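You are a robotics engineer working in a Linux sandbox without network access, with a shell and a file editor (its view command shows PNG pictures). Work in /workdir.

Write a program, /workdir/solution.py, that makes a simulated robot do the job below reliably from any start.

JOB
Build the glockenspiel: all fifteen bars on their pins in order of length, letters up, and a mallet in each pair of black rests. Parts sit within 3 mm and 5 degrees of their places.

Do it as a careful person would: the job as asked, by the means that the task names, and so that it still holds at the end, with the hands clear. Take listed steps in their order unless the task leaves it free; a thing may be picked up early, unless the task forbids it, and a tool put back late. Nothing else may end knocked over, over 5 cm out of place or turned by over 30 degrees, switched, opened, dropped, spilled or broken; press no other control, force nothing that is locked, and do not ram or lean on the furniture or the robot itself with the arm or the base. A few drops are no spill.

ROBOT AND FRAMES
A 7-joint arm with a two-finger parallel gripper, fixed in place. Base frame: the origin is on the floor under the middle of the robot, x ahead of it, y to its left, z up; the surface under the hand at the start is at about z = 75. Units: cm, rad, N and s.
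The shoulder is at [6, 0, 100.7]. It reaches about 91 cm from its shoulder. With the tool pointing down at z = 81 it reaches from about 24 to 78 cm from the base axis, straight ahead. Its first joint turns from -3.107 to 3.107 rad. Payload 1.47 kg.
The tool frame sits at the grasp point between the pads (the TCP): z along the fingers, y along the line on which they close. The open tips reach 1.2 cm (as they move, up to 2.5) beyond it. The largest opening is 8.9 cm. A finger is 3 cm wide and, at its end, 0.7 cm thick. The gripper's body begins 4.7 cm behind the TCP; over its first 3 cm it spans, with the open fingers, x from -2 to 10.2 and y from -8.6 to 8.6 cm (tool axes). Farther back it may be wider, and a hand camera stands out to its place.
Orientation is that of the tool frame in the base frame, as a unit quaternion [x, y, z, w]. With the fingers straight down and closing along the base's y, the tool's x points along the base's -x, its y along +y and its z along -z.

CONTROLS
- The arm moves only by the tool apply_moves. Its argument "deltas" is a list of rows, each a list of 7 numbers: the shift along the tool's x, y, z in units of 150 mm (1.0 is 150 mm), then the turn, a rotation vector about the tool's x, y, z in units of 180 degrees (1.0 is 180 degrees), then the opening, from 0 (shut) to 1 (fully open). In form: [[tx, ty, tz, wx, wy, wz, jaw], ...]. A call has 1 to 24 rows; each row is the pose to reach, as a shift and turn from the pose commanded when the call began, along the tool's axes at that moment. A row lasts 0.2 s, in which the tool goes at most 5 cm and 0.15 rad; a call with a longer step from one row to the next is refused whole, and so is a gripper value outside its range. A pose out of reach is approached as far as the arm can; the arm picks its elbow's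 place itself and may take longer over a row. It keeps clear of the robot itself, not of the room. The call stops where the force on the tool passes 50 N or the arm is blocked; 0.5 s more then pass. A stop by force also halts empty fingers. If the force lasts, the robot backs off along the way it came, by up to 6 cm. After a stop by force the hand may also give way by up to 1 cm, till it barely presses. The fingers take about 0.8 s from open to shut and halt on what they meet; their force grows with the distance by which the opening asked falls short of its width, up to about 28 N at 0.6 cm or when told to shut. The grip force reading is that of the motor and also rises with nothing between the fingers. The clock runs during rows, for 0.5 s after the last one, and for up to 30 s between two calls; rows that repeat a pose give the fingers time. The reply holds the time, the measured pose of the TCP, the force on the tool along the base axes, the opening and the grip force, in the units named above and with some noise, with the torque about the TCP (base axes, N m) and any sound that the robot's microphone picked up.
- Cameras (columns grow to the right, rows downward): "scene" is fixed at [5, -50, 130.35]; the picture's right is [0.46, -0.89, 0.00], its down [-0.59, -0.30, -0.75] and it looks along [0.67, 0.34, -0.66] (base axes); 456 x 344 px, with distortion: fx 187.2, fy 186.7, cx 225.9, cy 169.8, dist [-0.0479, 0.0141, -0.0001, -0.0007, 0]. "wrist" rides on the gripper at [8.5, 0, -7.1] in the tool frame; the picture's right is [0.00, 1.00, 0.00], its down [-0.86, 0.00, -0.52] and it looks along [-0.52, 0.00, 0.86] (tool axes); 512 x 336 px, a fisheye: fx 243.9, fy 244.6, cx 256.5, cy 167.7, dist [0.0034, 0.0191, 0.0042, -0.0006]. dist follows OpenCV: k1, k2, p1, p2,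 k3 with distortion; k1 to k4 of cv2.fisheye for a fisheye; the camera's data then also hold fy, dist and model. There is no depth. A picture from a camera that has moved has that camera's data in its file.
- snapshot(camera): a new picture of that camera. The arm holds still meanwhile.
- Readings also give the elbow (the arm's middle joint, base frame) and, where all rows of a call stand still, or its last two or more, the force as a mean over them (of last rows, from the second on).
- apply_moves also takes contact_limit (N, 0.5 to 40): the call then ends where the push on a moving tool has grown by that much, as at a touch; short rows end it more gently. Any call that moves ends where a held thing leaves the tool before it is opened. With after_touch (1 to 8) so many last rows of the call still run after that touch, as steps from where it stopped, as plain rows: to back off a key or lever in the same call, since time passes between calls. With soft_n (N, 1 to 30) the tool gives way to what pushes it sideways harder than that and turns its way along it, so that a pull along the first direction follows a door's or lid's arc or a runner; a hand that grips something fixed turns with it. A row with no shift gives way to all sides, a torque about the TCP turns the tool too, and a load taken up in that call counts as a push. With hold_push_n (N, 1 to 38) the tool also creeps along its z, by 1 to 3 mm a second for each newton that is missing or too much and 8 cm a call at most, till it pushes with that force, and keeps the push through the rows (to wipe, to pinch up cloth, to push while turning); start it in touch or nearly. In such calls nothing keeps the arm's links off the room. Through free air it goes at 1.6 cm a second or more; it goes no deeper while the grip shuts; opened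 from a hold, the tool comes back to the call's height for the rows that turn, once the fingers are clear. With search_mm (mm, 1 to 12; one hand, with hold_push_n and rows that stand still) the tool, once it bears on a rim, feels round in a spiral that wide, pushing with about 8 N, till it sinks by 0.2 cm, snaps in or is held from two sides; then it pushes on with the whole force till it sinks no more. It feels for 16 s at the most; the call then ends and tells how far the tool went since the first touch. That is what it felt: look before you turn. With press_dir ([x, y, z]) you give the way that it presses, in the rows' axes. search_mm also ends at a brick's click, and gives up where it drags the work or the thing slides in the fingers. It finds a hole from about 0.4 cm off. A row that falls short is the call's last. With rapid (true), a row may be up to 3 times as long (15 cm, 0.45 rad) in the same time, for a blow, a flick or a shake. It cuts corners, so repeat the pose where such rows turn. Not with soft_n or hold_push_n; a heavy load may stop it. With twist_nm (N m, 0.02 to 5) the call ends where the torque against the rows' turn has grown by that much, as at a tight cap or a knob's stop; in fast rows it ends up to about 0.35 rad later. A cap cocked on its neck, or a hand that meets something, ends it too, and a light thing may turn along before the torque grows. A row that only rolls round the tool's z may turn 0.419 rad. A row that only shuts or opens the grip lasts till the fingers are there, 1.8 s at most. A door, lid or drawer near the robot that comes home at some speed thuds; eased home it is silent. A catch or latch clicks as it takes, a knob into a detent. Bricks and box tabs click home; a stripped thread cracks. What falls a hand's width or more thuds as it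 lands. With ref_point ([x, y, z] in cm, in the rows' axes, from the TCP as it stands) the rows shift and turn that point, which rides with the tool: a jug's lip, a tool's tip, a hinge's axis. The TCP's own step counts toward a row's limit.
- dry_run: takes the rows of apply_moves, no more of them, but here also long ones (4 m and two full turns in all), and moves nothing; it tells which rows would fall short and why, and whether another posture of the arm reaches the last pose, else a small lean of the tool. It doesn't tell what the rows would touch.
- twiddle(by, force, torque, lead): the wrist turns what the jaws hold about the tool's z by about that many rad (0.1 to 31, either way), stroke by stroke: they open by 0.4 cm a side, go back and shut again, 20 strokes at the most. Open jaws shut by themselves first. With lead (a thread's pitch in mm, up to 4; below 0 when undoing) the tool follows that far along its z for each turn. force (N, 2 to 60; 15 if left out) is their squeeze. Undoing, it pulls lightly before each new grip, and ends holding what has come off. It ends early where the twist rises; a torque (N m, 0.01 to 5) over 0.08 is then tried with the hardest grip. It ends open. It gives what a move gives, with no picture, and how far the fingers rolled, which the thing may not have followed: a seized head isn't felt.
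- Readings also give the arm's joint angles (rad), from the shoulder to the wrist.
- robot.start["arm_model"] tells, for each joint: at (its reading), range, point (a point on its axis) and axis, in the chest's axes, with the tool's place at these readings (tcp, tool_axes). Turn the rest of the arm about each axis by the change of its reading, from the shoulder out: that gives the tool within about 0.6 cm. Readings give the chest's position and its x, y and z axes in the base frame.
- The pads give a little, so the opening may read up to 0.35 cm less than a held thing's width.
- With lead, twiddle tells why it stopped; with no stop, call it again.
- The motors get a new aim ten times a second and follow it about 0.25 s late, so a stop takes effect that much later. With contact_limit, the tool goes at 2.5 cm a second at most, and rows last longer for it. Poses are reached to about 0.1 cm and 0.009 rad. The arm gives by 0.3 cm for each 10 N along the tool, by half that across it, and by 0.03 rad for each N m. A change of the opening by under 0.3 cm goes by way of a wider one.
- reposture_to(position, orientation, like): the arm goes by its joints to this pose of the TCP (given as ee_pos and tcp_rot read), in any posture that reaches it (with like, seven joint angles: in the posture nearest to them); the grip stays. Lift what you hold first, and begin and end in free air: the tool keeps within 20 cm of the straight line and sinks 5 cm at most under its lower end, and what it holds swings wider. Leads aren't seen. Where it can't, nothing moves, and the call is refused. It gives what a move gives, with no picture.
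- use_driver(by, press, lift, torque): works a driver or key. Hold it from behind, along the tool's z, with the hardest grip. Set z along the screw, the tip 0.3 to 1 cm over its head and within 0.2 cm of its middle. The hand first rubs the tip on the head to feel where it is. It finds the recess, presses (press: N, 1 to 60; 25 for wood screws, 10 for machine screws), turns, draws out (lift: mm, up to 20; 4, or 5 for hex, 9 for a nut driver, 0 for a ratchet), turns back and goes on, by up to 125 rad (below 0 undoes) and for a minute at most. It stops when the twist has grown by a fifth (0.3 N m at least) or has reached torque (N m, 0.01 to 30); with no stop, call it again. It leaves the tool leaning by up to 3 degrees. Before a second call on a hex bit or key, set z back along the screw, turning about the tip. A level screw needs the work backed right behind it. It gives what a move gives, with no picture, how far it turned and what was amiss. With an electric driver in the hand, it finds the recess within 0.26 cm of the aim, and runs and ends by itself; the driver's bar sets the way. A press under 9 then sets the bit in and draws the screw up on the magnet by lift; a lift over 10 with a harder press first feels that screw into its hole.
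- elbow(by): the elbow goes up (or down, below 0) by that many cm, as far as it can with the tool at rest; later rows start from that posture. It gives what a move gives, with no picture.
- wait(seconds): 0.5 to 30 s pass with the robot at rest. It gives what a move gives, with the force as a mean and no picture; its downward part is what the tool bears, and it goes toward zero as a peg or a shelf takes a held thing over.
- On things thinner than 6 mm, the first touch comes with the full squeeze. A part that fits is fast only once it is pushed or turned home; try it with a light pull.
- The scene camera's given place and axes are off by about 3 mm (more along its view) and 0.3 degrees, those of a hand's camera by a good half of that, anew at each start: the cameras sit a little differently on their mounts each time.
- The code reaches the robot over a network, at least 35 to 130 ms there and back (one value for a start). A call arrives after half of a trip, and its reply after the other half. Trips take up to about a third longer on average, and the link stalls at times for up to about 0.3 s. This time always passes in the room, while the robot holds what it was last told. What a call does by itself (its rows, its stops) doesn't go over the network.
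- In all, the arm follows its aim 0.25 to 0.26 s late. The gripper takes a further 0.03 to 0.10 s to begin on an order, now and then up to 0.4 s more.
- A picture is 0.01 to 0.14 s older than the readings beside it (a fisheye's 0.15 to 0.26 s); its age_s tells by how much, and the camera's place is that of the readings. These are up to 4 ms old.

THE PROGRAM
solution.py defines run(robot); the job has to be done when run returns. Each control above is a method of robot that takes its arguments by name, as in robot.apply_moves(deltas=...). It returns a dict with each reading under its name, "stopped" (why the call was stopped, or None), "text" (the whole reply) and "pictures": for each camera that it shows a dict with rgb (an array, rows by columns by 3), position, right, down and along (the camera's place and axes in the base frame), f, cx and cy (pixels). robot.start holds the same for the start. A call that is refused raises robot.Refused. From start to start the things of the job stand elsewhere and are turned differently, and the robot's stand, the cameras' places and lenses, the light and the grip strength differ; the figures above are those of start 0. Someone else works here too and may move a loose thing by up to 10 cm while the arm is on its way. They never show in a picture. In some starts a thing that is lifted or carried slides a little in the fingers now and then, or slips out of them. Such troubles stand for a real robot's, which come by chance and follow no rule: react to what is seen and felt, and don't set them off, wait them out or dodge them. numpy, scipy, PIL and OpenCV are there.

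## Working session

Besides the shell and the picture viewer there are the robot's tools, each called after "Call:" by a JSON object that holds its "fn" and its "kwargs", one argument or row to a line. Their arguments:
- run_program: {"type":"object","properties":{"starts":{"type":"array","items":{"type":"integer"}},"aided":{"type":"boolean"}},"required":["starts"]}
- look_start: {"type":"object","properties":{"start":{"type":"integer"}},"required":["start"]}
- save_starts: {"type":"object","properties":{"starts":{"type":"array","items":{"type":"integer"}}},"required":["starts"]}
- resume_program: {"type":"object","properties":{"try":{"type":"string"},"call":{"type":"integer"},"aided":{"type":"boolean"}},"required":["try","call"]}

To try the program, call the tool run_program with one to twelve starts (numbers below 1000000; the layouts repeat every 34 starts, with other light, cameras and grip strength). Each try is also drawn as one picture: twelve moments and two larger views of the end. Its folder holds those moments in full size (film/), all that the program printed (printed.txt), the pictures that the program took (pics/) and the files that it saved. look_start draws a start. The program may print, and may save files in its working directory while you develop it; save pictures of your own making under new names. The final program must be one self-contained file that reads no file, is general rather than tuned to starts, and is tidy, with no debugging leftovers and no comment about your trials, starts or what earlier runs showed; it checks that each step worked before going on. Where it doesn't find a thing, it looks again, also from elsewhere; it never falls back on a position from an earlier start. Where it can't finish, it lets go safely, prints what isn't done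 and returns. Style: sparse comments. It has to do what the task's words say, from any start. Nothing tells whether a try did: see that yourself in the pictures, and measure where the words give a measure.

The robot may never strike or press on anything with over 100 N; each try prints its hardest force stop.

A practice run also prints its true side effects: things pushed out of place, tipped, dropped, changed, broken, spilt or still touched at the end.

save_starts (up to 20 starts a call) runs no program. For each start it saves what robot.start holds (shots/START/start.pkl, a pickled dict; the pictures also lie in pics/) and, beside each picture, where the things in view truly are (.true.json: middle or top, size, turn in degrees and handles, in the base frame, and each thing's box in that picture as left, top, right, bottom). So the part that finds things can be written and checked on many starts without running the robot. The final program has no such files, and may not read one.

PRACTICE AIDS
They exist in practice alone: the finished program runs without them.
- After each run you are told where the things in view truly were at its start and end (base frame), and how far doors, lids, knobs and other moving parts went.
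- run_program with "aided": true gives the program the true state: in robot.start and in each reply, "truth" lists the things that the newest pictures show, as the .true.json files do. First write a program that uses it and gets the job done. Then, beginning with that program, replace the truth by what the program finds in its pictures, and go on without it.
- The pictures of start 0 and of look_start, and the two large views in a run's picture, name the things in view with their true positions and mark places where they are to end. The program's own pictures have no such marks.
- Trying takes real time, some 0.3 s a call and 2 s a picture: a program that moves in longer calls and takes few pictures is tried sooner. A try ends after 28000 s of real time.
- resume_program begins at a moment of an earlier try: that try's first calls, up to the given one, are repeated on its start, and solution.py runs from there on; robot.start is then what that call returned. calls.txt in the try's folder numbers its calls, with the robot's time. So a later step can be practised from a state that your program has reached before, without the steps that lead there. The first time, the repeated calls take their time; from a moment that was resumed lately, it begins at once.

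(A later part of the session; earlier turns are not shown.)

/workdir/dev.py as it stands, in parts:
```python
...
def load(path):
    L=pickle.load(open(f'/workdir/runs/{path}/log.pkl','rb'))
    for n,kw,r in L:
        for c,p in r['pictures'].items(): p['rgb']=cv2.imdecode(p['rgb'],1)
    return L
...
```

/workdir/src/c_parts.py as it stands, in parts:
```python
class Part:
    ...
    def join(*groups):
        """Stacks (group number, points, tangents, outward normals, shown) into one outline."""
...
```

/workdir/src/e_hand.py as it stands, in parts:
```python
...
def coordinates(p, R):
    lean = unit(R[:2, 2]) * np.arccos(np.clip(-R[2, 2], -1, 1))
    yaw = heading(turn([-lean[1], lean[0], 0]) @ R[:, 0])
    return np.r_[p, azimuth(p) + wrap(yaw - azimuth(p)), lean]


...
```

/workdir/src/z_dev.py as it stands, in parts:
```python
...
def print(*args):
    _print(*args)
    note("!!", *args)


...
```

```bash
cd /workdir; cat src/f_job.py src/z_dev.py
```

```text
def note(*args):
    pass


def tool_for(held, target):
    """The tool's pose that brings the held part (in the tool's frame) to the target's pose."""
    R = target.R @ held.R.T
    return target.p - R @ held.p, R


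def straightened(part):
    """Takes a part that is level to within the error of measurement as exactly level."""
    return type(part)(part.p, turn(heading(part.R[:, 0]) * Z), part.note) if part.R[2, 2] > 0.998 else part


def bar_grasp(bar, way, spare=0.5, offset=0.0):
    """The pose for gripping a bar, pitched as little as the reach allows; None if it is too far."""
    outward = np.sign(bar.R[:, 0] @ level(azimuth(bar.p)))
    for pitch in np.arange(0, 0.21, 0.04):
        R = bar.R @ turn(-outward * pitch * Y) @ np.diag([way, -way, -1.0])
        depth = BAR_THICK + 0.3 - FINGER_HALF * np.sin(pitch)
        p = bar.world(offset * X - depth * Z) - TIP * R[:, 2]
        if spare_reach(p + 6 * Z, R) > spare:
            return p, R
    return None


def hook_pose(edge, away):
    """The pose in which the fingers, leaning outward, reach just over and behind an edge."""
    for lean in np.arange(0.5, 1.15, 0.02):
        R = tool(heading(away), lean * away[:2])
        p = edge + 0.5 * (np.tan(lean) * away - Z) - TIP * R[:, 2] + FINGER_HALF * R[:, 0]
        if spare_reach(p, R) > 1.0:
            return p, R
    raise Setback("a part is out of reach")


class Builder:
    def __init__(self, robot):
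        self.hand = Hand(robot)
        self.frame = None
        self.seated, self.rested = set(), set()
        self.bars, self.mallets = [], []
        self.picked_at = None

    @property
    def cruise(self):
        return self.frame.p[2] + PIN_TOP + 4.3

    @property
    def outward(self):
        return self.frame.R[:, 0] * np.sign(self.frame.R[:, 0] @ (self.frame.p - SHOULDER))

    def look_from(self, eye, yaw):
        R = tool(yaw, 0.3 * level(yaw)[:2])
        p = eye - R @ CAMERA
        while spare_reach(p, R) < 1.5:
            p = p - level(azimuth(p))
        while np.linalg.norm((p - SHOULDER)[:2]) < 32:
            p = p + level(azimuth(p))
        self.hand.travel(p, R, min(p[2], DESK_Z + 15), opening=9)
        return self.hand.look()

    def locate_frame(self):
        self.hand.raise_elbow(np.array([48.0, -2.0, 104.0]))
        views = []
        for angle, radius in ((0, 54), (0.8, 54), (0.4, 44), (-0.7, 54), (1.5, 54), (0.4, 64), (-1.4, 54)):
            views.append(self.look_from(np.r_[SHOULDER[:2], 112] + radius * level(angle), angle))
            if len(views) > 1:
                score, frame = find_frame(views, 30 * X, 70, np.radians(np.arange(0, 360, 4)))
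                if score > 0.4:
                    self.frame = fit(frame, views, [1, 1, 0, 0, 0, 0.05, 0])
                    if self.calibrate():
                        return
        raise Setback("the frame was not found")

    def calibrate(self):
        """Fits the frame and the camera's mounting error to close views from all sides."""
        yaw, aside, views = heading(self.outward), np.cross(Z, self.outward), []
        for place, spin, tilt in ((9, 0, 0.3), (6, 1.5, 0), (-9, 0, -0.3), (-6, -1.5, 0), (0, -1.3, 0.4)):
            R = tool(yaw + spin, tilt * level(yaw + spin)[:2])
            self.hand.travel(self.frame.p + place * aside + 11.5 * Z, R, self.cruise)
            views.append(self.hand.look())
        self.frame = fit(self.frame, views, [1, 1, 0.3, 0, 0, 0.1, 0], (12, 8, 6, 4, 2.5, 2), self.hand.mount)
        note("frame", self.frame.p, self.hand.mount, support(self.frame, views))
        return support(self.frame, views)[0] > 0.7

    def survey(self, sweep):
        """Looks over the whole tray and sorts the parts into placed and loose ones."""
        out, aside = self.outward, np.cross(Z, self.outward)
        places = np.array([(5, -38), (5, -19), (18, -13), (5, 0), (18, 13), (5, 19), (5, 38)], float)
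        places += [(0, 0), (-7, 6), (9, -6), (0, 10)][sweep % 4]
        eyes = [self.frame.p + x * out + y * aside + 33 * Z for x, y in places]
        eyes = eyes if (self.hand.p - self.frame.p) @ aside < 0 else eyes[::-1]
        views = [self.look_from(eye, heading(out)) for eye in eyes]
        self.follow_frame(views)
        self.seated = {n for n in NOTES if self.is_seated(n, views)}
        self.bars = find_bars(views, [self.frame.seat(n) for n in self.seated])
        self.bars.sort(key=lambda bar: np.linalg.norm(bar.p - self.frame.p))
        mallets = find_mallets(views)
        self.rested = {side for side in (-1, 1) if any(self.is_rested(m, side) for m in mallets)}
        self.mallets = [m for m in mallets if not any(self.is_rested(m, side) for side in (-1, 1))]
        note("survey", self.frame.p, support(self.frame, views), sorted(self.seated), self.rested,
             np.array([b.note for b in self.bars]), [(m.p, self.frame.local(m.p)) for m in mallets])

    def follow_frame(self, views):
        """Keeps up with the frame in case it has been moved."""
        freedom = [0.5, 0.5, 0, 0, 0, 0.03, 0]
        yaws = heading(self.frame.R[:, 0]) + np.radians(np.arange(-40, 41, 2))
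        rough = find_frame(views, self.frame.p, 12, yaws)[1]
        rough.p[2] = self.frame.p[2]
        frames = [fit(frame, views, freedom, (4, 2.5, 2)) for frame in (self.frame, rough)]
        self.frame = max(frames, key=lambda frame: np.nansum(support(frame, views)))

    def is_seated(self, number, views):
        seat = self.frame.seat(number)
        views = near(seat, views, 1.45)
        if not views:
            return False
        bar = fit(seat, views, [0.1, 0.1, 0.2, 0.01, 0.02, 0.02, 0], (3, 2))
        sides, *ends, holes = support(bar, views)
        if sides > 0.2: note("  seat", number, seat.local(bar.p), support(bar, views))
        return sides > 0.6 and holes > 0.45 and np.nansum(ends) > 0.6 and np.abs(bar.hull() - seat.hull()).max() < 0.3

    def is_rested(self, mallet, side):
        middle, tail = (self.frame.local(mallet.world(-d * X)) for d in (HEAD_TO_MIDDLE, SHAFT_LENGTH))
        off = middle - self.frame.local(self.frame.cradle(side))
        return abs(off[1]) < 0.22 and np.abs(off).max() < 0.35 and np.abs(tail - middle)[[0, 2]].max() < 0.6

    def inspect(self, bar, p, R):
        """Measures a bar from close by; it has to be about where it was last seen."""
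        self.hand.travel(p, R, self.cruise, opening=4.4)
        view = self.hand.look()
        seen = fit(bar, [view], [1, 1, 0.05, 0.01, 0.01, 0.1, 1], (14, 8, 4, 2.5, 2))
        note("  inspect", seen.p, bar.local(seen.p), seen.note, support(seen, [view]))
        if not is_bar(seen, [view]):
            raise Setback("a bar is not where it was")
        return seen, view

    def draw_in(self, bar):
        """Slides a bar that is too far to grip toward the robot, crosswise, along its rack."""
        away = level(heading(bar.R[:, 1] * np.sign(bar.R[:, 1] @ (bar.p - SHOULDER))))
        p, R = hook_pose(bar.p + 1.7 * away, away)
        bar, _ = self.inspect(bar, p - 6 * away + 4.5 * Z, R)
        distance = next((d for d in np.arange(0.5, 20, 0.5)
                         if bar_grasp(bar.carried(-d * away, np.eye(3)), 1, spare=1.3)), None)
        if distance is None:
            raise Setback("a bar cannot be drawn into reach")
        edge = bar.p + BAR_HALF * away
        p, R = hook_pose(edge + 0.7 * away, away)
        self.hand.travel(p + 2 * Z, R, p[2] + 2, opening=1.6, settle=0)
        stroke = [hook_pose(edge - d * away, away) for d in np.linspace(0, distance, 6)]
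        drawn = self.hand.lower(p, R, 5) and self.hand.follow(stroke, step=1, contact_limit=12)
        note("  drawn", drawn, distance, self.hand.aim, self.hand.p, self.hand.reply["stopped"])
        p, R = self.hand.pose
        self.hand.follow([(p + 0.5 * away, R), (p + 0.5 * away + 4 * Z, R)])
        if not drawn:
            raise Setback("a bar could not be drawn in")
        return Bar(bar.p - distance * away, turn((heading(away) + np.pi / 2) * Z), bar.note)

    def pick(self, part, p, R, opening, width, slack):
        """Grips the part at this pose, or at most slack above it; gives the part in the tool's frame."""
        self.hand.travel(p + 2.5 * Z, R, p[2] + 2.5, opening, settle=0)
        if not self.hand.lower(p, R, 4):
            note("  touched", self.hand.p - p, self.hand.reply["force"])
            if self.hand.p[2] - p[2] > slack:
                self.hand.rise(2.5)
                return None
            self.hand.rise(self.hand.p[2] + 0.08 - self.hand.aim[2])
        self.hand.grip(0)
        self.picked_at = self.hand.pose
        note("  gripped", self.hand.opening, self.hand.p - p)
        if abs(self.hand.opening - width + 0.1) > 0.35:
            raise Setback("the grip missed")
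        held = self.hand.relative(part)
        forward = unit(held.R[:, 0] * [1, 0, 1])
        up = np.cross(forward, Y) * np.sign(np.cross(forward, Y) @ held.R[:, 2])
        return type(part)(held.p * [1, 0, 1], np.array([forward, np.cross(up, forward), up]).T, part.note)

    def in_hand(self, held, view, freedom):
        """Measures the held part, which may have slid or tilted between the fingers."""
        pinch, best = (TIP - 0.5) * Z, (0, None)
        for shift, pitch in lattice((0, -0.6, 0.6, -1.2, 1.2, -2, 2), (0, -0.12, 0.12, -0.25, 0.25)):
            guess = held.carried(-pinch, np.eye(3)).carried(pinch + shift * X, turn(pitch * Y))
            part = fit(guess.carried(self.hand.p, self.hand.R), [view], freedom, (10, 6, 4, 2.5, 2))
            best = max(best, (part.fitness(view), part), key=lambda entry: entry[0])
            if best[0] > 0.85:
                break
        note("  in hand", best[0], held.p, best[1] and self.hand.relative(best[1]).p, best[1] and support(best[1], [view]), shift, pitch)
        if best[0] < 0.6:
            raise Setback("the held part is not as expected")
        return best[1]

    def align(self, held, target, freedom):
        """Hovers over target(), measures part and frame in one picture, and gives the pose to go down to."""
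        for _ in range(3):
            p, R = tool_for(held, target())
            self.hand.travel(p + 3.3 * Z, R, self.cruise)
            view = self.hand.look()
            part = self.in_hand(held, view, freedom)
            view.block(part.hull())
            frame = fit(self.frame, [view], [0.2, 0.2, 0, 0, 0, 0.005, 0], (8, 4, 2.5, 2))
            note("  frame", self.frame.local(frame.p), support(frame, [view]))
            if not support(frame, [view])[0] > 0.55:
                raise Setback("the frame is not where it was")
            self.frame, held = frame, self.hand.relative(part)
            goal, axes = tool_for(held, target())
            note("  correction", goal - p, Rotation.from_matrix(axes @ R.T).as_rotvec(), self.hand.p - self.hand.aim[:3])
            if np.linalg.norm(goal - p) < 0.8 and np.abs(axes - R).max() < 0.06:
                break
        return held, goal, axes

    def let_go(self, opening):
        self.hand.grip(opening)
        self.picked_at = None
        p, R = self.hand.pose
        self.hand.travel(np.r_[p[:2], self.cruise], R, self.cruise)
        return self.hand.look()

    def fetch_bar(self, bar):
        bar = straightened(bar)
        if not bar_grasp(bar, 1):
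            bar = self.draw_in(bar)
        way = 1 if bar.R[:, 0] @ (bar.p - SHOULDER) > 0 else -1
        p, R = bar_grasp(bar, way, spare=0)
        bar, view = self.inspect(bar, p + 5.5 * Z, R)
        bar, likeness = read_bar(bar, view)
        bar = straightened(fit(bar, [view], [0.3, 0.3, 0.1, 0.01, 0.02, 0.03, 0], (3, 2)))
        note("bar", bar.note, likeness, bar.p, heading(bar.R[:, 0]), self.hand.reply["t"])
        if likeness < 0.5 or bar.note in self.seated:
            raise Setback("a bar's letter cannot be read")
        places = (bar, self.frame.seat(bar.note))
        way = min((1, -1), key=lambda w: max(abs(wrap(heading(w * b.R[:, 0]) - azimuth(b.p))) for b in places))
        grasp = bar_grasp(bar, way, spare=0)
        if not grasp:
            raise Setback("a bar is still too far")
        held = self.pick(bar, *grasp, 3.2, 2 * BAR_HALF, 0.55)
        if not held:
            raise Setback("something is in the fingers' way")
        return held

    def seat_bar(self, held):
        number = held.note
        floor = self.frame.p[2] + FELT + 0.15 + BAR_THICK * bool(self.seated & {number - 1, number + 1})
        for _ in range(3):
            held, p, R = self.align(held, lambda: self.frame.seat(number), [0.5, 0.05, 0.15, 0.01, 0.05, 0.02, 0])
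            self.hand.lower(p + max(0.05, floor - lowest_tip(p, R)) * Z, R, 7)
            note("  lowered", self.hand.p - p, self.hand.reply["stopped"], self.hand.reply["force"])
            if self.hand.p[2] - p[2] < PIN_TOP - FELT - 0.4:
                break
        else:
            raise Setback("a bar does not go on its pins")
        if not self.is_seated(number, [self.let_go(2.6)]):
            raise Setback("a bar is not down on its pins")
        self.seated.add(number)

    def fetch_mallet(self, mallet):
        def grasp(back):
            R = tool(heading(mallet.R[:, 0]))
            p = mallet.world(-back * X) + (TIP - 0.5) * Z
            return np.r_[p[:2], max(p[2], self.frame.p[2] - TRAY + TIP + 0.1)], R

        p, R = grasp(7.6)
        self.hand.travel(p + 8 * Z, R, self.cruise + 3, opening=4.4)
        view = self.hand.look()
        mallet = fit(mallet, [view], [1, 1, 0.05, 0, 0.003, 0.05, 0], (12, 8, 4, 2.5, 2))
        note("mallet", mallet.p, heading(mallet.R[:, 0]), support(mallet, [view]), self.hand.reply["t"])
        if not is_mallet(mallet, [view]):
            raise Setback("a mallet is not where it was")
        cost = {back: clutter(view, mallet.world(-back * X), mallet.R, 1.6) + 0.05 * abs(back - 7.6)
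                for back in np.arange(5.6, 12, 1.0)}
        note("  clutter", np.array(list(cost.values())))
        for back in sorted(cost, key=cost.get)[:4]:
            held = self.pick(mallet, *grasp(back), 1.6, 2 * SHAFT_R, 0.4)
            if held:
                return held
        raise Setback("something is in the fingers' way")

    def rest_mallet(self, held):
        side = min({-1, 1} - self.rested, key=lambda s: np.linalg.norm(self.frame.cradle(s) - SHOULDER))
        way = np.sign(self.hand.R @ held.R[:, 0] @ self.frame.R[:, 1])

        def target():
            axes = axes_along(way * self.frame.R[:, 1])
            return Mallet(self.frame.cradle(side) + HEAD_TO_MIDDLE * axes[:, 0], axes)

        for _ in range(3):
            held, p, R = self.align(held, target, [0.7, 0.05, 0.2, 0, 0.02, 0.01, 0])
            self.hand.lower(p, R, 3)
            note("  lowered", self.hand.p - p, self.hand.reply["stopped"], self.hand.reply["force"])
            if self.hand.p[2] - p[2] < 0.45:
                break
        else:
            raise Setback("a mallet does not go into its rests")
        view = self.let_go(1.6)
        mallet = fit(target(), [view], [0.5, 0.1, 0.1, 0, 0.003, 0.005, 0])
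        note("  rested", target().local(mallet.p), support(mallet, [view]))
        if not (support(mallet, [view])[0] > 0.55 and self.is_rested(mallet, side)):
            raise Setback("a mallet does not lie right")
        self.rested.add(side)

    def empty_hand(self):
        """Puts what is still held back where it came from, and clears the tray."""
        if self.picked_at and self.hand.opening > 0.3:
            p, R = self.picked_at
            try:
                self.hand.travel(p + 4 * Z, R, self.cruise, settle=0)
                self.hand.lower(p, R, 3)
            except Setback:
                pass
            self.hand.grip(self.hand.opening + 0.9)
        self.picked_at = None
        self.hand.rise(max(DESK_Z + 14 - self.hand.aim[2], 0))

    def missing(self):
        bars = [f"the {LENGTHS[n]:.1f} cm bar {LETTERS[n % 7]}" for n in NOTES if n not in self.seated]
        return bars + ["a mallet"] * (2 - len(self.rested))

    def build(self):
        self.locate_frame()
        idle = 0
        while idle < 5:
            before = len(self.missing())
            try:
                self.survey(idle)
                if not self.missing():
                    return
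                before = len(self.missing())
                for bar in self.bars:
                    self.seat_bar(self.fetch_bar(bar))
                if len(self.seated) == len(NOTES) or idle > 2:
                    for mallet in self.mallets[:2 - len(self.rested)]:
                        self.rest_mallet(self.fetch_mallet(mallet))
            except Setback as setback:
                print("Setback:", setback)
                self.empty_hand()
            idle = 0 if len(self.missing()) < before else idle + 1


def run(robot):
    builder = Builder(robot)
    try:
        builder.build()
    except (Setback, robot.Refused) as trouble:
        print("Gave up:", trouble)
        builder.empty_hand()
    missing = builder.missing()
    print("Not in place: " + ", ".join(missing) if missing else "The glockenspiel is built.")


import pickle as _pickle, traceback as _tb


class _Recorder:
    def __init__(self, robot):
        self._r, self.start, self.Refused, self.log = robot, robot.start, robot.Refused, []
        self._keep("start", {}, robot.start)

    def _keep(self, name, kw, reply):
        reply = dict(reply)
        reply["pictures"] = {c: {**p, "rgb": cv2.imencode(".png", np.asarray(p["rgb"]))[1]}
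                             for c, p in reply.get("pictures", {}).items()}
        self.log.append((name, kw, reply))

    def __getattr__(self, name):
        def call(**kw):
            reply = getattr(self._r, name)(**kw)
            self._keep(name, kw, reply)
            return reply
        return call


_run = run
_print = print


def print(*args):
    _print(*args)
    note("!!", *args)


_NOTES = []
np.set_printoptions(precision=2, suppress=True, linewidth=250, legacy="1.25")


def note(*args):
    text = " ".join(f"{a:.2f}" if isinstance(a, (float, np.floating)) else str(a) for a in args)
    _NOTES.append(f"{len(_REC.log) - 1:4d} {text}")


def run(robot):
    rec = _Recorder(robot)
    globals()["_REC"] = rec
    try:
        _run(rec)
    finally:
        open("notes.txt", "w").write("\n".join(_NOTES) + "\n")
        _pickle.dump(rec.log, open("log.pkl", "wb"))
```

```bash
cd /workdir; cat mk.py rep.py show.py dev.py; ls runs; nproc; free -g
```

```text
import glob,sys
s=''.join(open(f).read() for f in sorted(glob.glob('/workdir/src/[a-y]_*.py')))
args=sys.argv[1:]
for a in args:
    if a.endswith('.py'): s+='\n\n'+open(a).read()
if 'final' not in args: s+=open('/workdir/src/z_dev.py').read()
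compile(s,'solution','exec')
open('/workdir/solution.py','w').write(s); print(len(s.splitlines()),'lines')
import sys,re,glob
from dev import *
ims=[]
for d in sorted(glob.glob(f'/workdir/runs/{sys.argv[1]}_start*'),key=lambda d:int(d.split('start')[-1])):
    N=open(d+'/notes.txt').read().splitlines()
    sv=[l for l in N if ' survey ' in l]
    rested=[re.search(r'\[(.*?)\]',l).group(1).split()[0] for l in N if '  rested' in l]
    print(d.split('/')[-1],'surveys',len(sv),'drawn',sum('drawn True' in l for l in N),'touched',sum('touched' in l for l in N),'stops',sum('lowered' in l and 'None' not in l for l in N),'axial',rested)
    for l in N:
        if '!!' in l and 'is built' not in l: print('    ',l[:200])
    if len(sys.argv)>2 and sv:
        i=int(sv[-1].split()[0]); L=load(d.split('/')[-1]); P=[r['pictures']['wrist']['rgb'] for n,k,r in L[:i+1] if n=='snapshot']
        im=bgr(P[-4])[20:260,60:452].copy(); im=cv2.resize(im,None,fx=1.3,fy=1.3); cv2.putText(im,d.split('start')[-1],(5,20),0,.7,(255,255,255),2); ims.append(im)
if ims: sheet(ims,3)
import sys
from dev import *
ims=[]
for a in sys.argv[1:]:
    run,idx=a.split(':'); L=load(run)
    for i in idx.split(','):
        i=int(i)
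        while L[i][0]!='snapshot': i-=1
        im=bgr(L[i][2]['pictures']['wrist']['rgb']); cv2.putText(im,f'{run[4:]}:{i}',(5,330),0,.5,(255,255,255),1); ims.append(im)
sheet(ims,3)
import json, pickle, glob, os, sys, numpy as np, cv2
def build(parts=None):
    return ''.join(open(f).read() for f in sorted(glob.glob('/workdir/src/[a-y]_*.py')))
exec(compile(build(), 'built', 'exec'))
np.set_printoptions(precision=3, suppress=True, linewidth=200)
def view_of(rec, mount=np.zeros(6)):
    m = rec.get('move', rec)
    return View(rec['pictures']['wrist'], np.array(m['ee_pos']), Rotation.from_quat(m['tcp_rot']).as_matrix(), m['opening'], mount), rec['pictures']['wrist']['rgb']
def draw(view, rgb, parts, k=2, mask=True):
    im = cv2.resize(np.ascontiguousarray(rgb[:, :, ::-1]), None, fx=k, fy=k, interpolation=cv2.INTER_CUBIC)
    if mask:
        m = cv2.resize(view.clear, None, fx=k, fy=k) < 0.5
        im[m] = im[m] * 0.7 + np.array([60, 0, 0])
    for p in parts:
        px, n, w, off, g, sh = view.edges(p, 2)
        for q, o, ww, s in zip(px - off[:, None] * n, off, w, sh):
            if s: cv2.circle(im, tuple(int(round((z + .5) * k - .5)) for z in q), 1, (0, 255, 0) if ww > .15 and abs(o) < 1.3 else (0, 0, 255), -1)
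    return im
def sheet(ims, cols, name='v/o.png'):
    ims = list(ims); ims += [ims[0] * 0] * (-len(ims) % cols)
    cv2.imwrite('/workdir/' + name, np.vstack([np.hstack(ims[i:i + cols]) for i in range(0, len(ims), cols)]))
def ypr(R): return np.degrees(Rotation.from_matrix(R).as_euler('ZYX'))
def load(path):
    L=pickle.load(open(f'/workdir/runs/{path}/log.pkl','rb'))
    for n,kw,r in L:
        for c,p in r['pictures'].items(): p['rgb']=cv2.imdecode(p['rgb'],1)
    return L
def views_of(L, mount=np.zeros(6), only=None):
    out=[]; last=None
    for i,(n,kw,r) in enumerate(L):
        if 'ee_pos' in r: last=r
        if 'wrist' in r['pictures'] and (only is None or i in only):
            v=View(r['pictures']['wrist'], np.array(last['ee_pos']), Rotation.from_quat(last['tcp_rot']).as_matrix(), last['opening'], mount)
            v.rgb=r['pictures']['wrist']['rgb']; v.i=i; v.truth=r.get('truth'); out.append(v)
    return out
def bgr(rgb): return np.ascontiguousarray(rgb[:,:,::-1])
def classes(v):
    im=v.metal[...,None]*[255,255,255]+v.wood[...,None]*[60,150,200]+v.mat[...,None]*[0,120,0]+v.felt[...,None]*[160,0,160]+v.black[...,None]*[160,0,0]+v.red[...,None]*[0,0,255]
    return (np.clip(im,0,255)*(0.3+0.7*v.clear[...,None])).astype(np.uint8)
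S12=[0, 1, 2, 4, 5, 6, 9, 10, 14, 16, 17, 19]
S10=[1, 2, 4, 5, 7, 9, 11, 15, 16, 17]
def truth_of(V):
    T={}
    for v in V:
        for t in v.truth or []: T[(t['name'],tuple(t['size']) if t['name']!='mallet' else round(t['centre'][0]))]=t
    return list(T.values())
def calib(V):
    mount=np.zeros(6)
    sc,F=find_frame(V[1:3],np.array([30,10.]),60,np.radians(np.arange(0,360,4)))
    F=fit(F,V[1:3],[1,1,0,0,0,.05,0]); F=fit(F,V[3:8],[1,1,.3,0,0,.1,0],spans=(12,8,6,4,2.5,2),mount=mount)
    for v in V: v.remount(mount)
    return F,mount
class Replay:
    class Refused(Exception): pass
    class End(BaseException): pass
    def __init__(s, L, stop=None): s.L=L; s.i=0; s.start=L[0][2]; s.stop=stop or len(L)-1
    def __getattr__(s, name):
        def call(**kw):
            s.i+=1
            if s.i>s.stop or s.L[s.i][0]!=name: raise Replay.End(f'{s.i} {name}')
            return s.L[s.i][2]
        return call
_look=Hand.look
def _look2(self):
    v=_look(self); r=self.robot
    if isinstance(r,Replay): v.rgb=r.L[r.i][2]['pictures']['wrist']['rgb']; v.i=r.i; r.__dict__.setdefault('views',[]).append(v)
    return v
Hand.look=_look2
def replay(path, stop=None, show=lambda i,t: False):
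    r=Replay(load(path),stop); b=Builder(r)
    def nt(*a):
        t=" ".join(f"{x:.2f}" if isinstance(x,(float,np.floating)) else str(x) for x in a)
        if show(r.i,t): print(r.i,t)
    globals()['note']=nt
    try: b.build()
    except Replay.End as e: print('replay ended',e)
    return b,r.views
def mount_of(path):
    L=load(path); r=Replay(L); b=Builder(r); globals()['note']=lambda *a:None
    b.locate_frame(); return L,b
002_start1
005_start0
006_start0
007_start0
008_start0
008_start1
008_start10
008_start14
008_start16
008_start17
008_start19
008_start2
008_start4
008_start5
008_start6
008_start9
009_start1
009_start11
009_start15
009_start16
009_start17
009_start2
009_start4
009_start5
009_start7
009_start9
010_start0
011_start1
011_start2
011_start4
011_start5
011_start7
011_start9
2
               total        used        free      shared  buff/cache   available
Mem:               3           0           3           0           0           3
Swap:              0           0           0
```

```bash
cd /workdir; cat > t11.py <<'E'
import sys
from dev import *
L=load(sys.argv[1]); a,b=int(sys.argv[2]),int(sys.argv[3])
for i in range(a,min(b,len(L))):
    n,kw,r=L[i]
    if 'ee_pos' in r and n!='snapshot':
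        R=Rotation.from_quat(r['tcp_rot']).as_matrix()
        c=coordinates(np.array(r['ee_pos']),R)
        j=r.get('joint angles',r.get('joint_angles'))
        print(i,n[:5],len(kw.get('deltas',[])),np.round(c,2),np.round(j,2),round(r['elbow'][2]),r['stopped'], '|', ' '.join(l for l in r['text'].splitlines() if 'short' in l or 'reach' in l)[:150])
E
python t11.py 011_start4 205 300; python - <<'E'
import os; os.chdir('/workdir')
from dev import *
L=load('011_start4'); print(L[292][0], L[291][2]['text']); print(L[291][2].keys())
E
```

```text
205 apply 1 [51.28 21.32 78.5   1.63 -0.   -0.  ] [-0.37  0.56  0.85  2.08 -0.62  0.77 -0.76] 124 None | 
206 apply 3 [51.12 21.41 89.02  1.63 -0.   -0.  ] [-0.55  0.36  1.07  2.03 -0.39  0.97 -0.9 ] 127 None | 
207 apply 16 [35.17 56.05 99.47  0.    0.3   0.  ] [ 0.65  0.56  0.76  1.38 -0.69  1.31  1.49] 123 None | 
209 apply 7 [35.38 36.88 99.6  -0.    0.3   0.  ] [ 0.22 -0.18  0.74  2.17 -0.15  0.94  1.04] 130 None | 
211 apply 6 [48.3  31.02 99.44 -0.    0.3   0.  ] [ 0.1   0.    0.6   2.04 -0.25  0.89  0.84] 130 None | 
213 apply 7 [35.28 18.05 99.43  0.    0.3   0.  ] [ 0.21 -0.71  0.39  2.62  0.12  0.94  0.48] 126 None | 
215 apply 7 [48.54  4.87 99.55  0.    0.3   0.  ] [ 0.02 -0.37  0.1   2.42  0.    0.79  0.12] 130 None | 
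217 apply 5 [38.39 -1.17 99.5   0.    0.3   0.  ] [-0.01 -0.78 -0.03  2.7  -0.01  0.93 -0.03] 125 None | 
219 apply 7 [ 35.29 -20.05  99.67   0.     0.3    0.  ] [-0.16 -0.68 -0.47  2.57 -0.16  0.94 -0.5 ] 126 None | 
221 apply 16 [50.99 25.27 86.44  1.63 -0.    0.  ] [ 0.49  0.27  0.02  2.01 -0.    0.86 -1.11] 127 None | 
223 apply 2 [51.37 21.21 80.82  1.62 -0.    0.  ] [ 0.43  0.33  0.    2.11  0.    0.7  -1.19] 127 None | 
224 apply 10 [51.27 21.26 78.37  1.63 -0.    0.  ] [ 0.43  0.38  0.01  2.12 -0.    0.64 -1.19] 126 None | 
225 apply 1 [51.25 21.26 78.36  1.63 -0.    0.  ] [ 0.43  0.38  0.01  2.12 -0.    0.64 -1.19] 126 None | 
226 apply 12 [28.74  8.51 85.27  1.57 -0.   -0.03] [ 0.41 -0.66 -0.04  2.96 -0.07  0.85 -1.15] 127 None | 
228 apply 9 [51.27 21.42 82.21  1.62  0.    0.  ] [ 0.45  0.3  -0.01  2.1   0.    0.74 -1.18] 127 None | 
229 apply 10 [51.35 21.29 78.4   1.62 -0.   -0.  ] [ 0.45  0.38 -0.01  2.12  0.    0.64 -1.18] 126 None | 
230 apply 1 [51.34 21.3  78.41  1.63 -0.   -0.  ] [ 0.45  0.38 -0.01  2.12  0.    0.64 -1.19] 126 None | 
231 apply 3 [51.24 21.22 89.1   1.63  0.   -0.  ] [ 0.44  0.18  0.    2.04 -0.    0.92 -1.18] 129 None | 
232 apply 16 [28.23 62.19 99.51  0.    0.3  -0.  ] [ 1.27  0.62  0.09  1.13 -0.36  1.33  1.42] 121 None | 
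234 apply 7 [28.43 43.06 99.42  0.    0.3  -0.  ] [ 1.12 -0.04  0.08  2.06 -0.32  1.04  1.36] 130 None | 
236 apply 6 [41.16 36.94 99.48  0.    0.3  -0.  ] [ 0.96 -0.02 -0.06  2.05 -0.29  0.95  1.05] 130 None | 
238 apply 7 [28.26 24.05 99.51  0.    0.3  -0.  ] [ 1.01 -0.66 -0.03  2.6  -0.31  1.06  1.12] 127 None | 
240 apply 7 [41.39 10.97 99.59 -0.    0.3  -0.  ] [ 0.84 -0.63 -0.42  2.55 -0.47  0.95  0.69] 127 None | 
242 apply 4 [38.03  7.13 99.56 -0.    0.3  -0.  ] [ 0.78 -0.83 -0.43  2.66 -0.52  1.04  0.66] 124 None | 
244 apply 9 [ 33.29 -17.31  99.56  -0.     0.3   -0.  ] [ 0.46 -1.2  -0.82  2.6  -0.78  1.29  0.08] 114 None | 
246 apply 16 [51.22 25.32 86.39  1.63  0.   -0.  ] [ 2.64 -0.6  -1.98  1.96 -0.65  1.02 -0.67] 124 None | 
248 apply 2 [51.37 21.18 80.64  1.63  0.    0.  ] [ 2.6  -0.64 -2.08  2.06 -0.74  0.88 -0.69] 123 None | 
249 apply 10 [51.36 21.29 78.32  1.63  0.   -0.  ] [ 2.64 -0.68 -2.13  2.07 -0.8   0.84 -0.65] 122 None | 
250 apply 1 [51.33 21.3  78.29  1.63  0.    0.  ] [ 2.63 -0.68 -2.13  2.07 -0.8   0.84 -0.65] 122 None | 
251 apply 12 [28.75  8.51 85.32  1.57 -0.   -0.04] [ 1.17 -0.9  -0.85  2.9  -0.76  1.11 -0.6 ] 122 None | 
253 apply 9 [51.38 21.21 82.5   1.62  0.01  0.  ] [ 2.59 -0.56 -2.08  2.07 -0.65  0.88 -0.73] 124 None | 
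254 apply 10 [51.34 21.32 78.34  1.62  0.    0.  ] [ 2.67 -0.64 -2.18  2.08 -0.74  0.81 -0.68] 122 None | 
255 apply 1 [51.33 21.32 78.33  1.62  0.    0.  ] [ 2.67 -0.64 -2.18  2.08 -0.74  0.81 -0.68] 122 None | 
256 apply 3 [51.31 21.31 89.07  1.62  0.01  0.  ] [ 2.49 -0.45 -1.94  2.02 -0.5   1.   -0.83] 126 None | 
257 apply 16 [45.59 44.7  98.01  0.29  0.24  0.  ] [ 3.06 -0.98 -1.56  1.58 -1.22  1.56  1.22] 117 None | out of reach, approached as far as the arm can: row 12 (row 12: joint 1 at its end (1 is at the shoulder); short by 1.0 cm and 0.035 rad)
259 apply 7 [51.02 26.62 99.3   0.29  0.24  0.  ] [ 2.44 -1.02 -1.3   1.92 -1.21  1.54  1.01] 117 None | 
261 apply 6 [65.06 24.16 98.66  0.29  0.24  0.  ] [ 2.66 -1.09 -1.52  1.45 -1.3   1.54  0.71] 115 None | 
263 apply 7 [ 56.47   8.19 100.38   0.29   0.24   0.  ] [ 2.   -1.14 -1.21  1.97 -1.23  1.56  0.65] 115 None | 
265 apply 7 [ 72.44  -0.64 100.65   0.29   0.24   0.  ] [ 2.34 -1.15 -1.47  1.28 -1.31  1.57  0.24] 113 None | 
267 apply 6 [ 61.64  -9.82 101.73   0.29   0.24   0.  ] [ 1.83 -1.18 -1.26  1.74 -1.24  1.57  0.23] 113 None | 
269 apply 7 [ 67.02 -27.99 103.12   0.29   0.24   0.  ] [ 1.98 -1.19 -1.39  1.13 -1.3   1.64 -0.24] 112 None | 
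271 apply 17 [58.65 21.84 86.7   1.91 -0.04 -0.08] [ 2.63 -1.31 -1.53  1.57 -1.31  1.7  -0.83] 108 None | 
273 apply 1 [58.75 21.96 88.8   1.91 -0.04 -0.08] [ 2.64 -1.28 -1.51  1.54 -1.28  1.73 -0.84] 110 None | 
274 apply 16 [40.09 44.8  95.23  0.77  0.16 -0.02] [ 3.06 -0.96 -1.57  1.68 -1.13  1.54  0.82] 118 None | out of reach, approached as far as the arm can: row 11 (row 11: joint 1 at its end (1 is at the shoulder); short by 3.0 cm and 0.105 rad)
276 apply 7 [52.   33.93 97.18  0.77  0.16 -0.02] [ 2.76 -0.99 -1.51  1.66 -1.15  1.55  0.52] 117 None | 
278 apply 6 [61.1  36.73 95.88  0.77  0.16 -0.02] [ 3.06 -1.16 -1.59  1.19 -1.33  1.66  0.34] 112 None | out of reach, approached as far as the arm can: row 3 (row 3: joint 1 at its end (1 is at the shoulder); short by 1.2 cm and 0.0 rad)
280 apply 7 [ 60.65  18.95 100.04   0.77   0.16  -0.02] [ 2.48 -1.11 -1.37  1.59 -1.24  1.67  0.23] 115 None | 
282 apply 7 [75.18 18.35 99.22  0.77  0.17 -0.02] [ 3.06 -1.18 -1.66  0.64 -1.37  1.7  -0.21] 112 None | out of reach, approached as far as the arm can: row 5 (row 5: joint 1 at its end (1 is at the shoulder); short by 3.9 cm and 0.0 rad)
284 apply 6 [ 70.79   6.98 102.09   0.77   0.17  -0.02] [ 2.53 -1.13 -1.44  1.18 -1.32  1.72 -0.14] 114 None | 
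286 apply 8 [ 76.91   0.52 103.37   0.77   0.17  -0.02] [ 2.98 -1.15 -1.62  0.33 -1.43  1.79 -0.59] 112 None | out of reach, approached as far as the arm can: row 3 (row 3: the arm is stretched; short by 1.0 cm and 0.0 rad)
288 apply 11 [54.55 19.27 87.68  0.75 -0.05 -0.22] [ 2.57 -1.13 -1.6   1.71 -1.19  1.71  0.37] 113 None | 
290 apply 1 [54.47 18.82 84.77  0.75 -0.05 -0.23] [ 2.56 -1.16 -1.64  1.75 -1.23  1.67  0.39] 112 None | 
291 apply 10 [54.3  18.24 82.23  0.75 -0.05 -0.23] [ 2.55 -1.2  -1.66  1.78 -1.27  1.64  0.4 ] 111 None | 
292 apply 1 [54.3  18.25 82.23  0.75 -0.05 -0.23] [ 2.55 -1.2  -1.66  1.78 -1.27  1.64  0.4 ] 111 None | 
293 apply 2 [54.52 19.84 89.11  0.75 -0.05 -0.23] [ 2.6  -1.11 -1.59  1.68 -1.17  1.73  0.37] 114 None | 
294 apply 13 [31.56 45.38 94.69  0.76  0.16 -0.03] [ 3.06 -0.74 -1.61  1.86 -0.92  1.37  0.93] 123 None | out of reach, approached as far as the arm can: row 11 (row 11: joint 1 at its end (1 is at the shoulder); short by 2.2 cm and 0.017 rad)
296 apply 7 [44.52 31.67 97.2   0.76  0.16 -0.03] [ 2.53 -0.8  -1.42  1.96 -0.96  1.4   0.6 ] 122 None | 
298 apply 6 [57.95 35.86 95.26  0.76  0.16 -0.03] [ 2.97 -0.94 -1.78  1.4  -1.07  1.46  0.39] 117 None | 
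apply_moves t: 442.8
ee_pos: [54.3, 18.24, 82.23]
tcp_rot: [0.924, 0.363, -0.065, 0.097]
force: [0.6, 0.8, -0.5]
torque: [0.0, -0.02, -0.01]
opening: 3.12
finger_force: 0.1
joint angles: [2.546, -1.201, -1.662, 1.785, -1.272, 1.639, 0.398]
elbow: [31.76, -11.18, 110.71]
joints allow a turn about the tool's z of: [2.967, -3.491]
chest position: [-0.02, 0.01, 100.67]
chest axes: [[1.0, 0.0, 0.0], [0.0, 1.0, 0.0], [0.0, 0.0, 1.0]]
dict_keys(['stopped', 'text', 't', 'ee_pos', 'tcp_rot', 'force', 'torque', 'opening', 'finger_force', 'joint angles', 'elbow', "joints allow a turn about the tool's z of", 'chest position', 'chest axes', 'pictures'])
```

```bash
cd /workdir; awk '$1>195' runs/011_start4/notes.txt | grep -v "seat " | cut -c1-220 | head -70
```

```text
 196 mallet [50.6  32.91 76.67] 1.63 [1.   0.93] 305.20
 196   clutter [1.52 1.89 1.83 1.88 1.93 1.47 0.63]
 198   touched [ 0.01 -0.01  0.13] [-0.3, -0.9, 0.7]
 200   gripped 0.79 [ 0.   -0.02  0.25]
 202   in hand 0.25 [11.62  0.    1.72] [ 9.05 -0.04 -1.17] [0.25 0.19] 2.00 0.25
 202 !! Setback: the held part is not as expected
 220 survey [36.29 18.04 75.79] [0.94 0.98] [0, 1, 2, 3, 4, 5, 6, 7, 8, 9, 10, 11, 12, 13, 14] set() [] [(array([50.59, 32.91, 76.69]), array([14.28, 14.87,  0.9 ])), (array([58.73,  3.14, 76.1 ]), array([ 22.44, -14.89,
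 222 mallet [50.64 32.93 76.68] 1.63 [1.   0.87] 343.70
 222   clutter [1.67 1.8  1.76 1.81 1.79 1.31 0.74]
 225   gripped 0.81 [-0.03 -0.09  0.06]
 227   in hand 0.30 [11.68  0.    1.69] [ 8.93 -0.04 -1.19] [0.3  0.29] 2.00 0.25
 227 !! Setback: the held part is not as expected
 245 survey [36.3  18.05 75.79] [0.95 0.97] [0, 1, 2, 3, 4, 5, 6, 7, 8, 9, 10, 11, 12, 13, 14] set() [] [(array([50.67, 32.91, 76.73]), array([14.37, 14.87,  0.94])), (array([58.71,  3.15, 76.07]), array([ 22.41, -14.89,
 247 mallet [50.66 32.91 76.72] 1.63 [1. 1.] 381.90
 247   clutter [1.66 1.76 1.71 1.76 1.8  1.16 0.62]
 250   gripped 0.79 [ 0.04 -0.04  0.06]
 252   in hand 0 [11.63 -0.    1.57] None None 2.00 0.25
 252 !! Setback: the held part is not as expected
 270 survey [36.35 18.04 75.79] [0.95 0.94] [0, 1, 2, 3, 4, 5, 6, 7, 8, 9, 10, 11, 12, 13, 14] set() [] [(array([50.78, 32.85, 76.84]), array([14.43, 14.82,  1.05])), (array([58.7 ,  3.1 , 75.99]), array([ 22.36, -14.93,
 272 mallet [50.92 32.86 76.84] 1.62 [ nan 0.59] 419.80
 272 !! Setback: a mallet is not where it was
 287 survey [36.34 18.05 75.79] [0.96 0.77] [0, 1, 2, 3, 4, 5] set() [ 5.97 -0.5 ] [(array([50.79, 32.89, 76.75]), array([14.4 , 14.88,  0.96])), (array([58.76,  3.15, 76.13]), array([ 22.47, -14.83,   0.34]))]
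 289   inspect [36.52 20.52 80.2 ] [0.15 0.05 0.  ] 5.93 [1.   0.86 1.   1.  ]
 289 bar 6.00 0.85 [36.55 20.52 80.22] -0.00 438.90
 292   gripped 0.02 [17.75 -2.27  0.34]
 292 !! Setback: the grip missed
 307 survey [36.3  18.05 75.79] [0.96 0.83] [0, 1, 2, 3, 4, 5, 6, 7, 8] set() [8.6  7.93 8.59] [(array([50.76, 32.89, 76.77]), array([14.41, 14.88,  0.98])), (array([58.7 ,  3.18, 76.18]), array([ 22.44, -14.81,   0.39])
 309   inspect [35.83 12.81 79.84] [-0.34  0.06  0.  ] 8.70 [ 1. nan  1. nan]
 309 !! Setback: a bar is not where it was
 310 !! Not in place: the 10.1 cm bar E, the 9.8 cm bar F, the 9.2 cm bar G, the 8.7 cm bar A, the 8.2 cm bar B, the 8.0 cm bar C, a mallet, a mallet
```

```bash
cd /workdir; awk '$1>190' runs/011_start1/notes.txt | grep -v "seat " | cut -c1-200 | head -60; python t11.py 011_start1 194 216; python - <<'E'
import os; os.chdir('/workdir')
from dev import *
for run in ['005_start0','006_start0','007_start0']:
    try: L=load(run)
    except Exception as e: print(run,e); continue
    for i,(n,kw,r) in enumerate(L):
        if n=='elbow': print(run,i,kw,L[i-1][2].get('joint angles'),r['joint angles'],r['t']-L[i-1][2]['t'], r['ee_pos'], L[i-1][2].get('ee_pos'), r['text'][-200:])
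for run in ['010_start0']+[f'011_start{s}' for s in (1,2,4,5,7,9)]:
    L=load(run); J=np.array([r['joint angles'] for n,kw,r in L[2:] if 'joint angles' in r]); print(run,J.min(0),J.max(0), np.percentile(abs(J[:,2]),[50,90]))
E
```

```text
 191   inspect [22.33 67.38 77.56] [ 0.14 -0.02 -0.01] 9.13 [1. 1. 1. 1.]
 191 bar 9.00 0.95 [22.32 67.36 77.53] 0.78 287.80
 194   gripped 1.99 [-0.01  0.13  0.13]
 196   in hand 0.97 [-0.09  0.    1.8 ] [-0.17 -0.08  1.88] [0.88 1.   1.   1.  ] 0.00 0.00
 196   frame [0.03 0.01 0.  ] [0.96 0.87]
 196   correction [0.1  0.01 0.08] [ 0.01 -0.01 -0.  ] [-0.23 -0.21  0.04]
 197   lowered [ 0.   -0.08  0.88] None [0.3, -1.0, -0.1]
 202 mallet [69.14 33.19 76.03] -0.68 [1.  0.5] 305.10
 202   clutter [0.93 0.9  0.92 0.96 0.83 0.87 1.08]
 205   gripped 0.75 [-0.02 -0.06  0.22]
 207   in hand 1.00 [ 9.58 -0.    2.03] [9.62 0.1  2.  ] [1.   0.17] 0.00 0.00
 207   frame [-0.   -0.04  0.  ] [0.95 0.85]
 207   correction [ 0.03  0.05 -0.04] [-0. -0.  0.] [ 0.38  0.28 -0.13]
 208   lowered [0.07 0.04 0.6 ] stopped in row 9: the force on the tool changed by as much as was asked; the commanded pose now lies on the row's line, as far along as the tool got [0.3, 0.2, 0.9]
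 210   in hand 1.00 [9.62 0.1  2.  ] [9.64 0.06 2.03] [1.   0.45] 0.00 0.00
 210   frame [-0.02  0.03  0.  ] [0.94 0.9 ]
 210   correction [0.07 0.12 0.06] [ 0.    0.   -0.02] [0.27 0.09 0.12]
 211   lowered [ 0.   -0.09  0.56] stopped in row 9: the force on the tool changed by as much as was asked; the commanded pose now lies on the row's line, as far along as the tool got [0.6, 0.2, 0.0]
 213   in hand 0.88 [9.64 0.06 2.03] [9.68 0.04 2.06] [0.88 0.42] -0.60 0.00
 213   frame [-0.02 -0.03  0.  ] [0.92 0.9 ]
 213   correction [-0.02  0.    0.03] [ 0.  0. -0.] [-0.09  0.05 -0.01]
 214   lowered [-0.07  0.07  0.61] stopped in row 8: the force on the tool changed by as much as was asked; the commanded pose now lies on the row's line, as far along as the tool got [-0.1, -0.1, -0.
 214 !! Setback: a mallet does not go into its rests
 229 survey [42.05 30.16 75.84] [0.96 0.89] [0, 1, 2, 3, 4, 5, 6, 7, 8, 9, 10, 11, 12, 13, 14] set() [] [(array([49.29, 12.1 , 80.12]), array([ -7.65, -17.89,   4.29])), (array([44.12, 46.49, 77.46]),
 231 mallet [49.35 12.11 80.12] -0.78 [0.85 0.57] 345.60
 231   clutter [0.77 0.65 0.6  0.65 0.68 0.74 0.88]
 234   gripped 0.80 [0.01 0.02 0.  ]
 236   in hand 1.00 [7.61 0.   1.94] [7.66 0.02 2.21] [1.  0.5] 0.00 0.00
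 236   frame [ 0.01 -0.01  0.  ] [0.94 0.9 ]
 236   correction [0.1  0.14 0.31] [ 0.    0.   -0.02] [ 0.14 -0.03  0.05]
 237   lowered [0.14 0.1  0.45] stopped in row 9: the force on the tool changed by as much as was asked; the commanded pose now lies on the row's line, as far along as the tool got [0.2, -0.9, 1.0]
 240   rested [ 0.03 -0.06 -0.02] [1.   0.38]
 243 mallet [44.17 46.48 77.45] 2.35 [1.   0.97] 363.90
 243   clutter [1.09 0.92 0.82 0.88 0.93 0.98 1.02]
 246   gripped 0.80 [ 0.11 -0.01  0.03]
 248   in hand 1.00 [ 7.68 -0.    1.99] [ 7.71 -0.01  2.09] [1.   0.52] 0.00 0.00
 248   frame [-0.02 -0.    0.  ] [0.98 0.75]
 248   correction [ 0.02 -0.03  0.12] [-0. -0. -0.] [-0.05 -0.13  0.01]
 249   lowered [ 0.05 -0.1  -0.06] None [-0.2, 0.4, -0.9]
 252   rested [-0.11  0.04 -0.03] [1.  0.6]
 266 survey [42.06 30.14 75.84] [0.95 0.83] [0, 1, 2, 3, 4, 5, 6, 7, 8, 9, 10, 11, 12, 13, 14] {1} [] [(array([49.39, 11.94, 80.09]), array([ -7.7 , -18.05,   4.25])), (array([46.  , 36.86, 80.01]), a
 268 mallet [49.46 11.94 80.09] -0.79 [0.8  0.42] 396.80
 268 !! Setback: a mallet is not where it was
 283 survey [42.06 30.17 75.84] [0.96 0.84] [0, 1, 2, 3, 4, 5, 6, 7, 8, 9, 10, 11, 12, 13, 14] {1, -1} [] [(array([49.43, 11.97, 80.02]), array([ -7.66, -18.08,   4.18])), (array([46.  , 36.88, 79.94]
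 283 !! The glockenspiel is built.
194 apply 1 [22.31 67.49 79.33  0.79  0.01  0.  ] [ 1.13  1.04  0.39  1.   -0.37  1.15  0.7 ] 112 None | 
195 apply 17 [45.35 26.55 85.28  0.79  0.   -0.  ] [ 0.24  0.18  0.36  2.18 -0.09  0.79 -0.13] 128 None | 
197 apply 10 [45.69 26.68 82.9   0.78  0.01  0.02] [ 0.24  0.23  0.35  2.21 -0.11  0.7  -0.11] 128 None | 
198 apply 1 [45.7  26.68 82.91  0.78  0.01  0.02] [ 0.24  0.23  0.35  2.21 -0.11  0.7  -0.11] 128 None | 
199 apply 4 [45.76 26.81 85.55  0.78  0.01  0.02] [ 0.24  0.18  0.36  2.18 -0.08  0.77 -0.13] 129 None | 
201 apply 15 [63.26 38.27 86.02 -0.69  0.   -0.  ] [ 0.54  0.91  0.09  0.99 -0.08  1.24  1.31] 115 None | 
203 apply 2 [61.89 39.3  80.71 -0.68  0.    0.  ] [ 0.56  0.93  0.09  1.11 -0.08  1.1   1.33] 114 None | 
204 apply 10 [61.65 39.15 78.07 -0.68  0.    0.  ] [ 0.56  0.96  0.09  1.15 -0.08  1.04  1.33] 114 None | 
205 apply 1 [61.64 39.14 78.05 -0.68  0.    0.  ] [ 0.56  0.96  0.09  1.15 -0.08  1.04  1.33] 114 None | 
206 apply 11 [43.14 19.04 85.34 -0.79 -0.02  0.01] [0.41 0.   0.06 2.39 0.02 0.76 1.24] 130 None | 
208 apply 10 [42.86 18.85 82.74 -0.78 -0.01  0.01] [0.4  0.05 0.06 2.43 0.02 0.67 1.23] 130 stopped in row 9: the force on the tool changed by as much as was asked; the commanded pose now lies on the row's line, as far along as the tool got | 
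209 apply 5 [43.06 18.9  85.56 -0.78 -0.01  0.01] [ 0.4  -0.    0.06  2.4   0.02  0.76  1.23] 130 None | 
211 apply 10 [42.86 18.84 82.76 -0.79 -0.01  0.01] [0.4  0.05 0.06 2.43 0.02 0.67 1.24] 130 stopped in row 9: the force on the tool changed by as much as was asked; the commanded pose now lies on the row's line, as far along as the tool got | 
212 apply 4 [42.77 18.98 85.49 -0.8  -0.01  0.01] [ 0.4  -0.01  0.07  2.4   0.02  0.75  1.25] 130 None | 
214 apply 10 [42.77 19.   82.84 -0.81 -0.01  0.01] [0.4  0.05 0.07 2.43 0.02 0.67 1.26] 130 stopped in row 8: the force on the tool changed by as much as was asked; the commanded pose now lies on the row's line, as far along as the tool got | 
215 apply 2 [42.6  18.96 88.88 -0.81 -0.01  0.01] [ 0.4  -0.08  0.07  2.37  0.03  0.86  1.26] 130 None | 
005_start0 too many values to unpack (expected 3)
006_start0 too many values to unpack (expected 3)
007_start0 too many values to unpack (expected 3)
010_start0 [-0.576 -0.506 -0.469  0.45  -0.686  0.424 -1.335] [0.829 1.279 0.73  2.709 0.138 1.367 2.208] [0.33  0.542]
011_start1 [-0.63  -0.658 -0.134  0.688 -0.592  0.391 -1.543] [1.133 1.169 1.649 2.519 0.52  1.312 1.775] [0.258 0.524]
011_start2 [-2.121 -1.347  0.009  0.578 -0.942  0.529 -1.283] [0.894 1.227 2.653 2.89  1.178 1.573 2.623] [1.253 2.555]
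011_start4 [-1.962 -1.306 -2.182  0.3   -1.433  0.494 -1.616] [3.061 0.834 2.361 2.957 0.794 1.792 2.208] [0.939 2.146]
011_start5 [-2.297 -0.916 -0.152  0.576 -1.346  0.565 -0.756] [0.995 1.552 2.382 2.794 0.841 1.658 2.365] [1.457 1.971]
011_start7 [-2.227 -0.241 -0.028  0.534 -1.468  0.648 -0.592] [0.974 1.752 2.402 2.786 0.223 1.967 2.765] [1.333 1.979]
011_start9 [-2.217 -0.817 -0.471  0.48  -1.168  0.49  -2.772] [0.885 1.67  2.423 2.873 0.815 1.789 2.759] [0.686 1.063]
```

```bash
cd /workdir; python - <<'E'
import json,glob
import numpy as np
for s in range(34):
    T={}
    for f in glob.glob(f'shots/{s}/**/*.true.json',recursive=True):
        d=json.load(open(f)); d=d if isinstance(d,list) else d.get('things',d)
        for t in d: T.setdefault(t['name'],t)
    if s==0: print({k:v for k,v in T.items() if 'bar' not in k})
    print(s,[(k[:10],np.round(v.get('centre',v.get('top')),0).astype(int).tolist()[:2],round(v.get('turn',v.get('turn_deg',0)) or 0)) for k,v in T.items() if any(w in k for w in ('frame','tray','glass','mallet','glock'))])
E
```

```text
{'glockenspiel frame': {'name': 'glockenspiel frame', 'centre': [45.8, 18.0, 78.5], 'size': [39.0, 19.0, 5.4], 'yaw': -90.0, 'tilt': 0, 'foot_top_z': [75.8, 81.2], 'box': [279, 75, 474, 185]}}
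0 [('glockenspi', [46, 18], 0)]
1 [('glockenspi', [42, 30], 0)]
2 [('glockenspi', [36, 33], 0)]
3 [('glockenspi', [36, 33], 0)]
4 [('glockenspi', [36, 18], 0)]
5 [('glockenspi', [36, 23], 0)]
6 [('glockenspi', [36, 28], 0)]
7 [('glockenspi', [36, 28], 0)]
8 [('glockenspi', [46, 18], 0)]
9 [('glockenspi', [34, 16], 0)]
10 [('glockenspi', [36, 28], 0)]
11 [('glockenspi', [36, 28], 0)]
12 [('glockenspi', [41, 18], 0)]
13 [('glockenspi', [36, 23], 0)]
14 [('glockenspi', [36, 23], 0)]
15 [('glockenspi', [36, 28], 0)]
16 [('glockenspi', [41, 28], 0)]
17 [('glockenspi', [36, 33], 0)]
18 [('glockenspi', [36, 28], 0)]
19 [('glockenspi', [41, 28], 0)]
20 [('glockenspi', [36, 23], 0)]
21 [('glockenspi', [36, 28], 0)]
22 [('glockenspi', [41, 28], 0)]
23 [('glockenspi', [36, 23], 0)]
24 [('glockenspi', [36, 28], 0)]
25 [('glockenspi', [36, 28], 0)]
26 [('glockenspi', [36, 28], 0)]
27 [('glockenspi', [36, 28], 0)]
28 [('glockenspi', [36, 28], 0)]
29 [('glockenspi', [36, 28], 0)]
30 [('glockenspi', [36, 28], 0)]
31 [('glockenspi', [36, 28], 0)]
32 [('glockenspi', [36, 28], 0)]
33 [('glockenspi', [36, 28], 0)]
```

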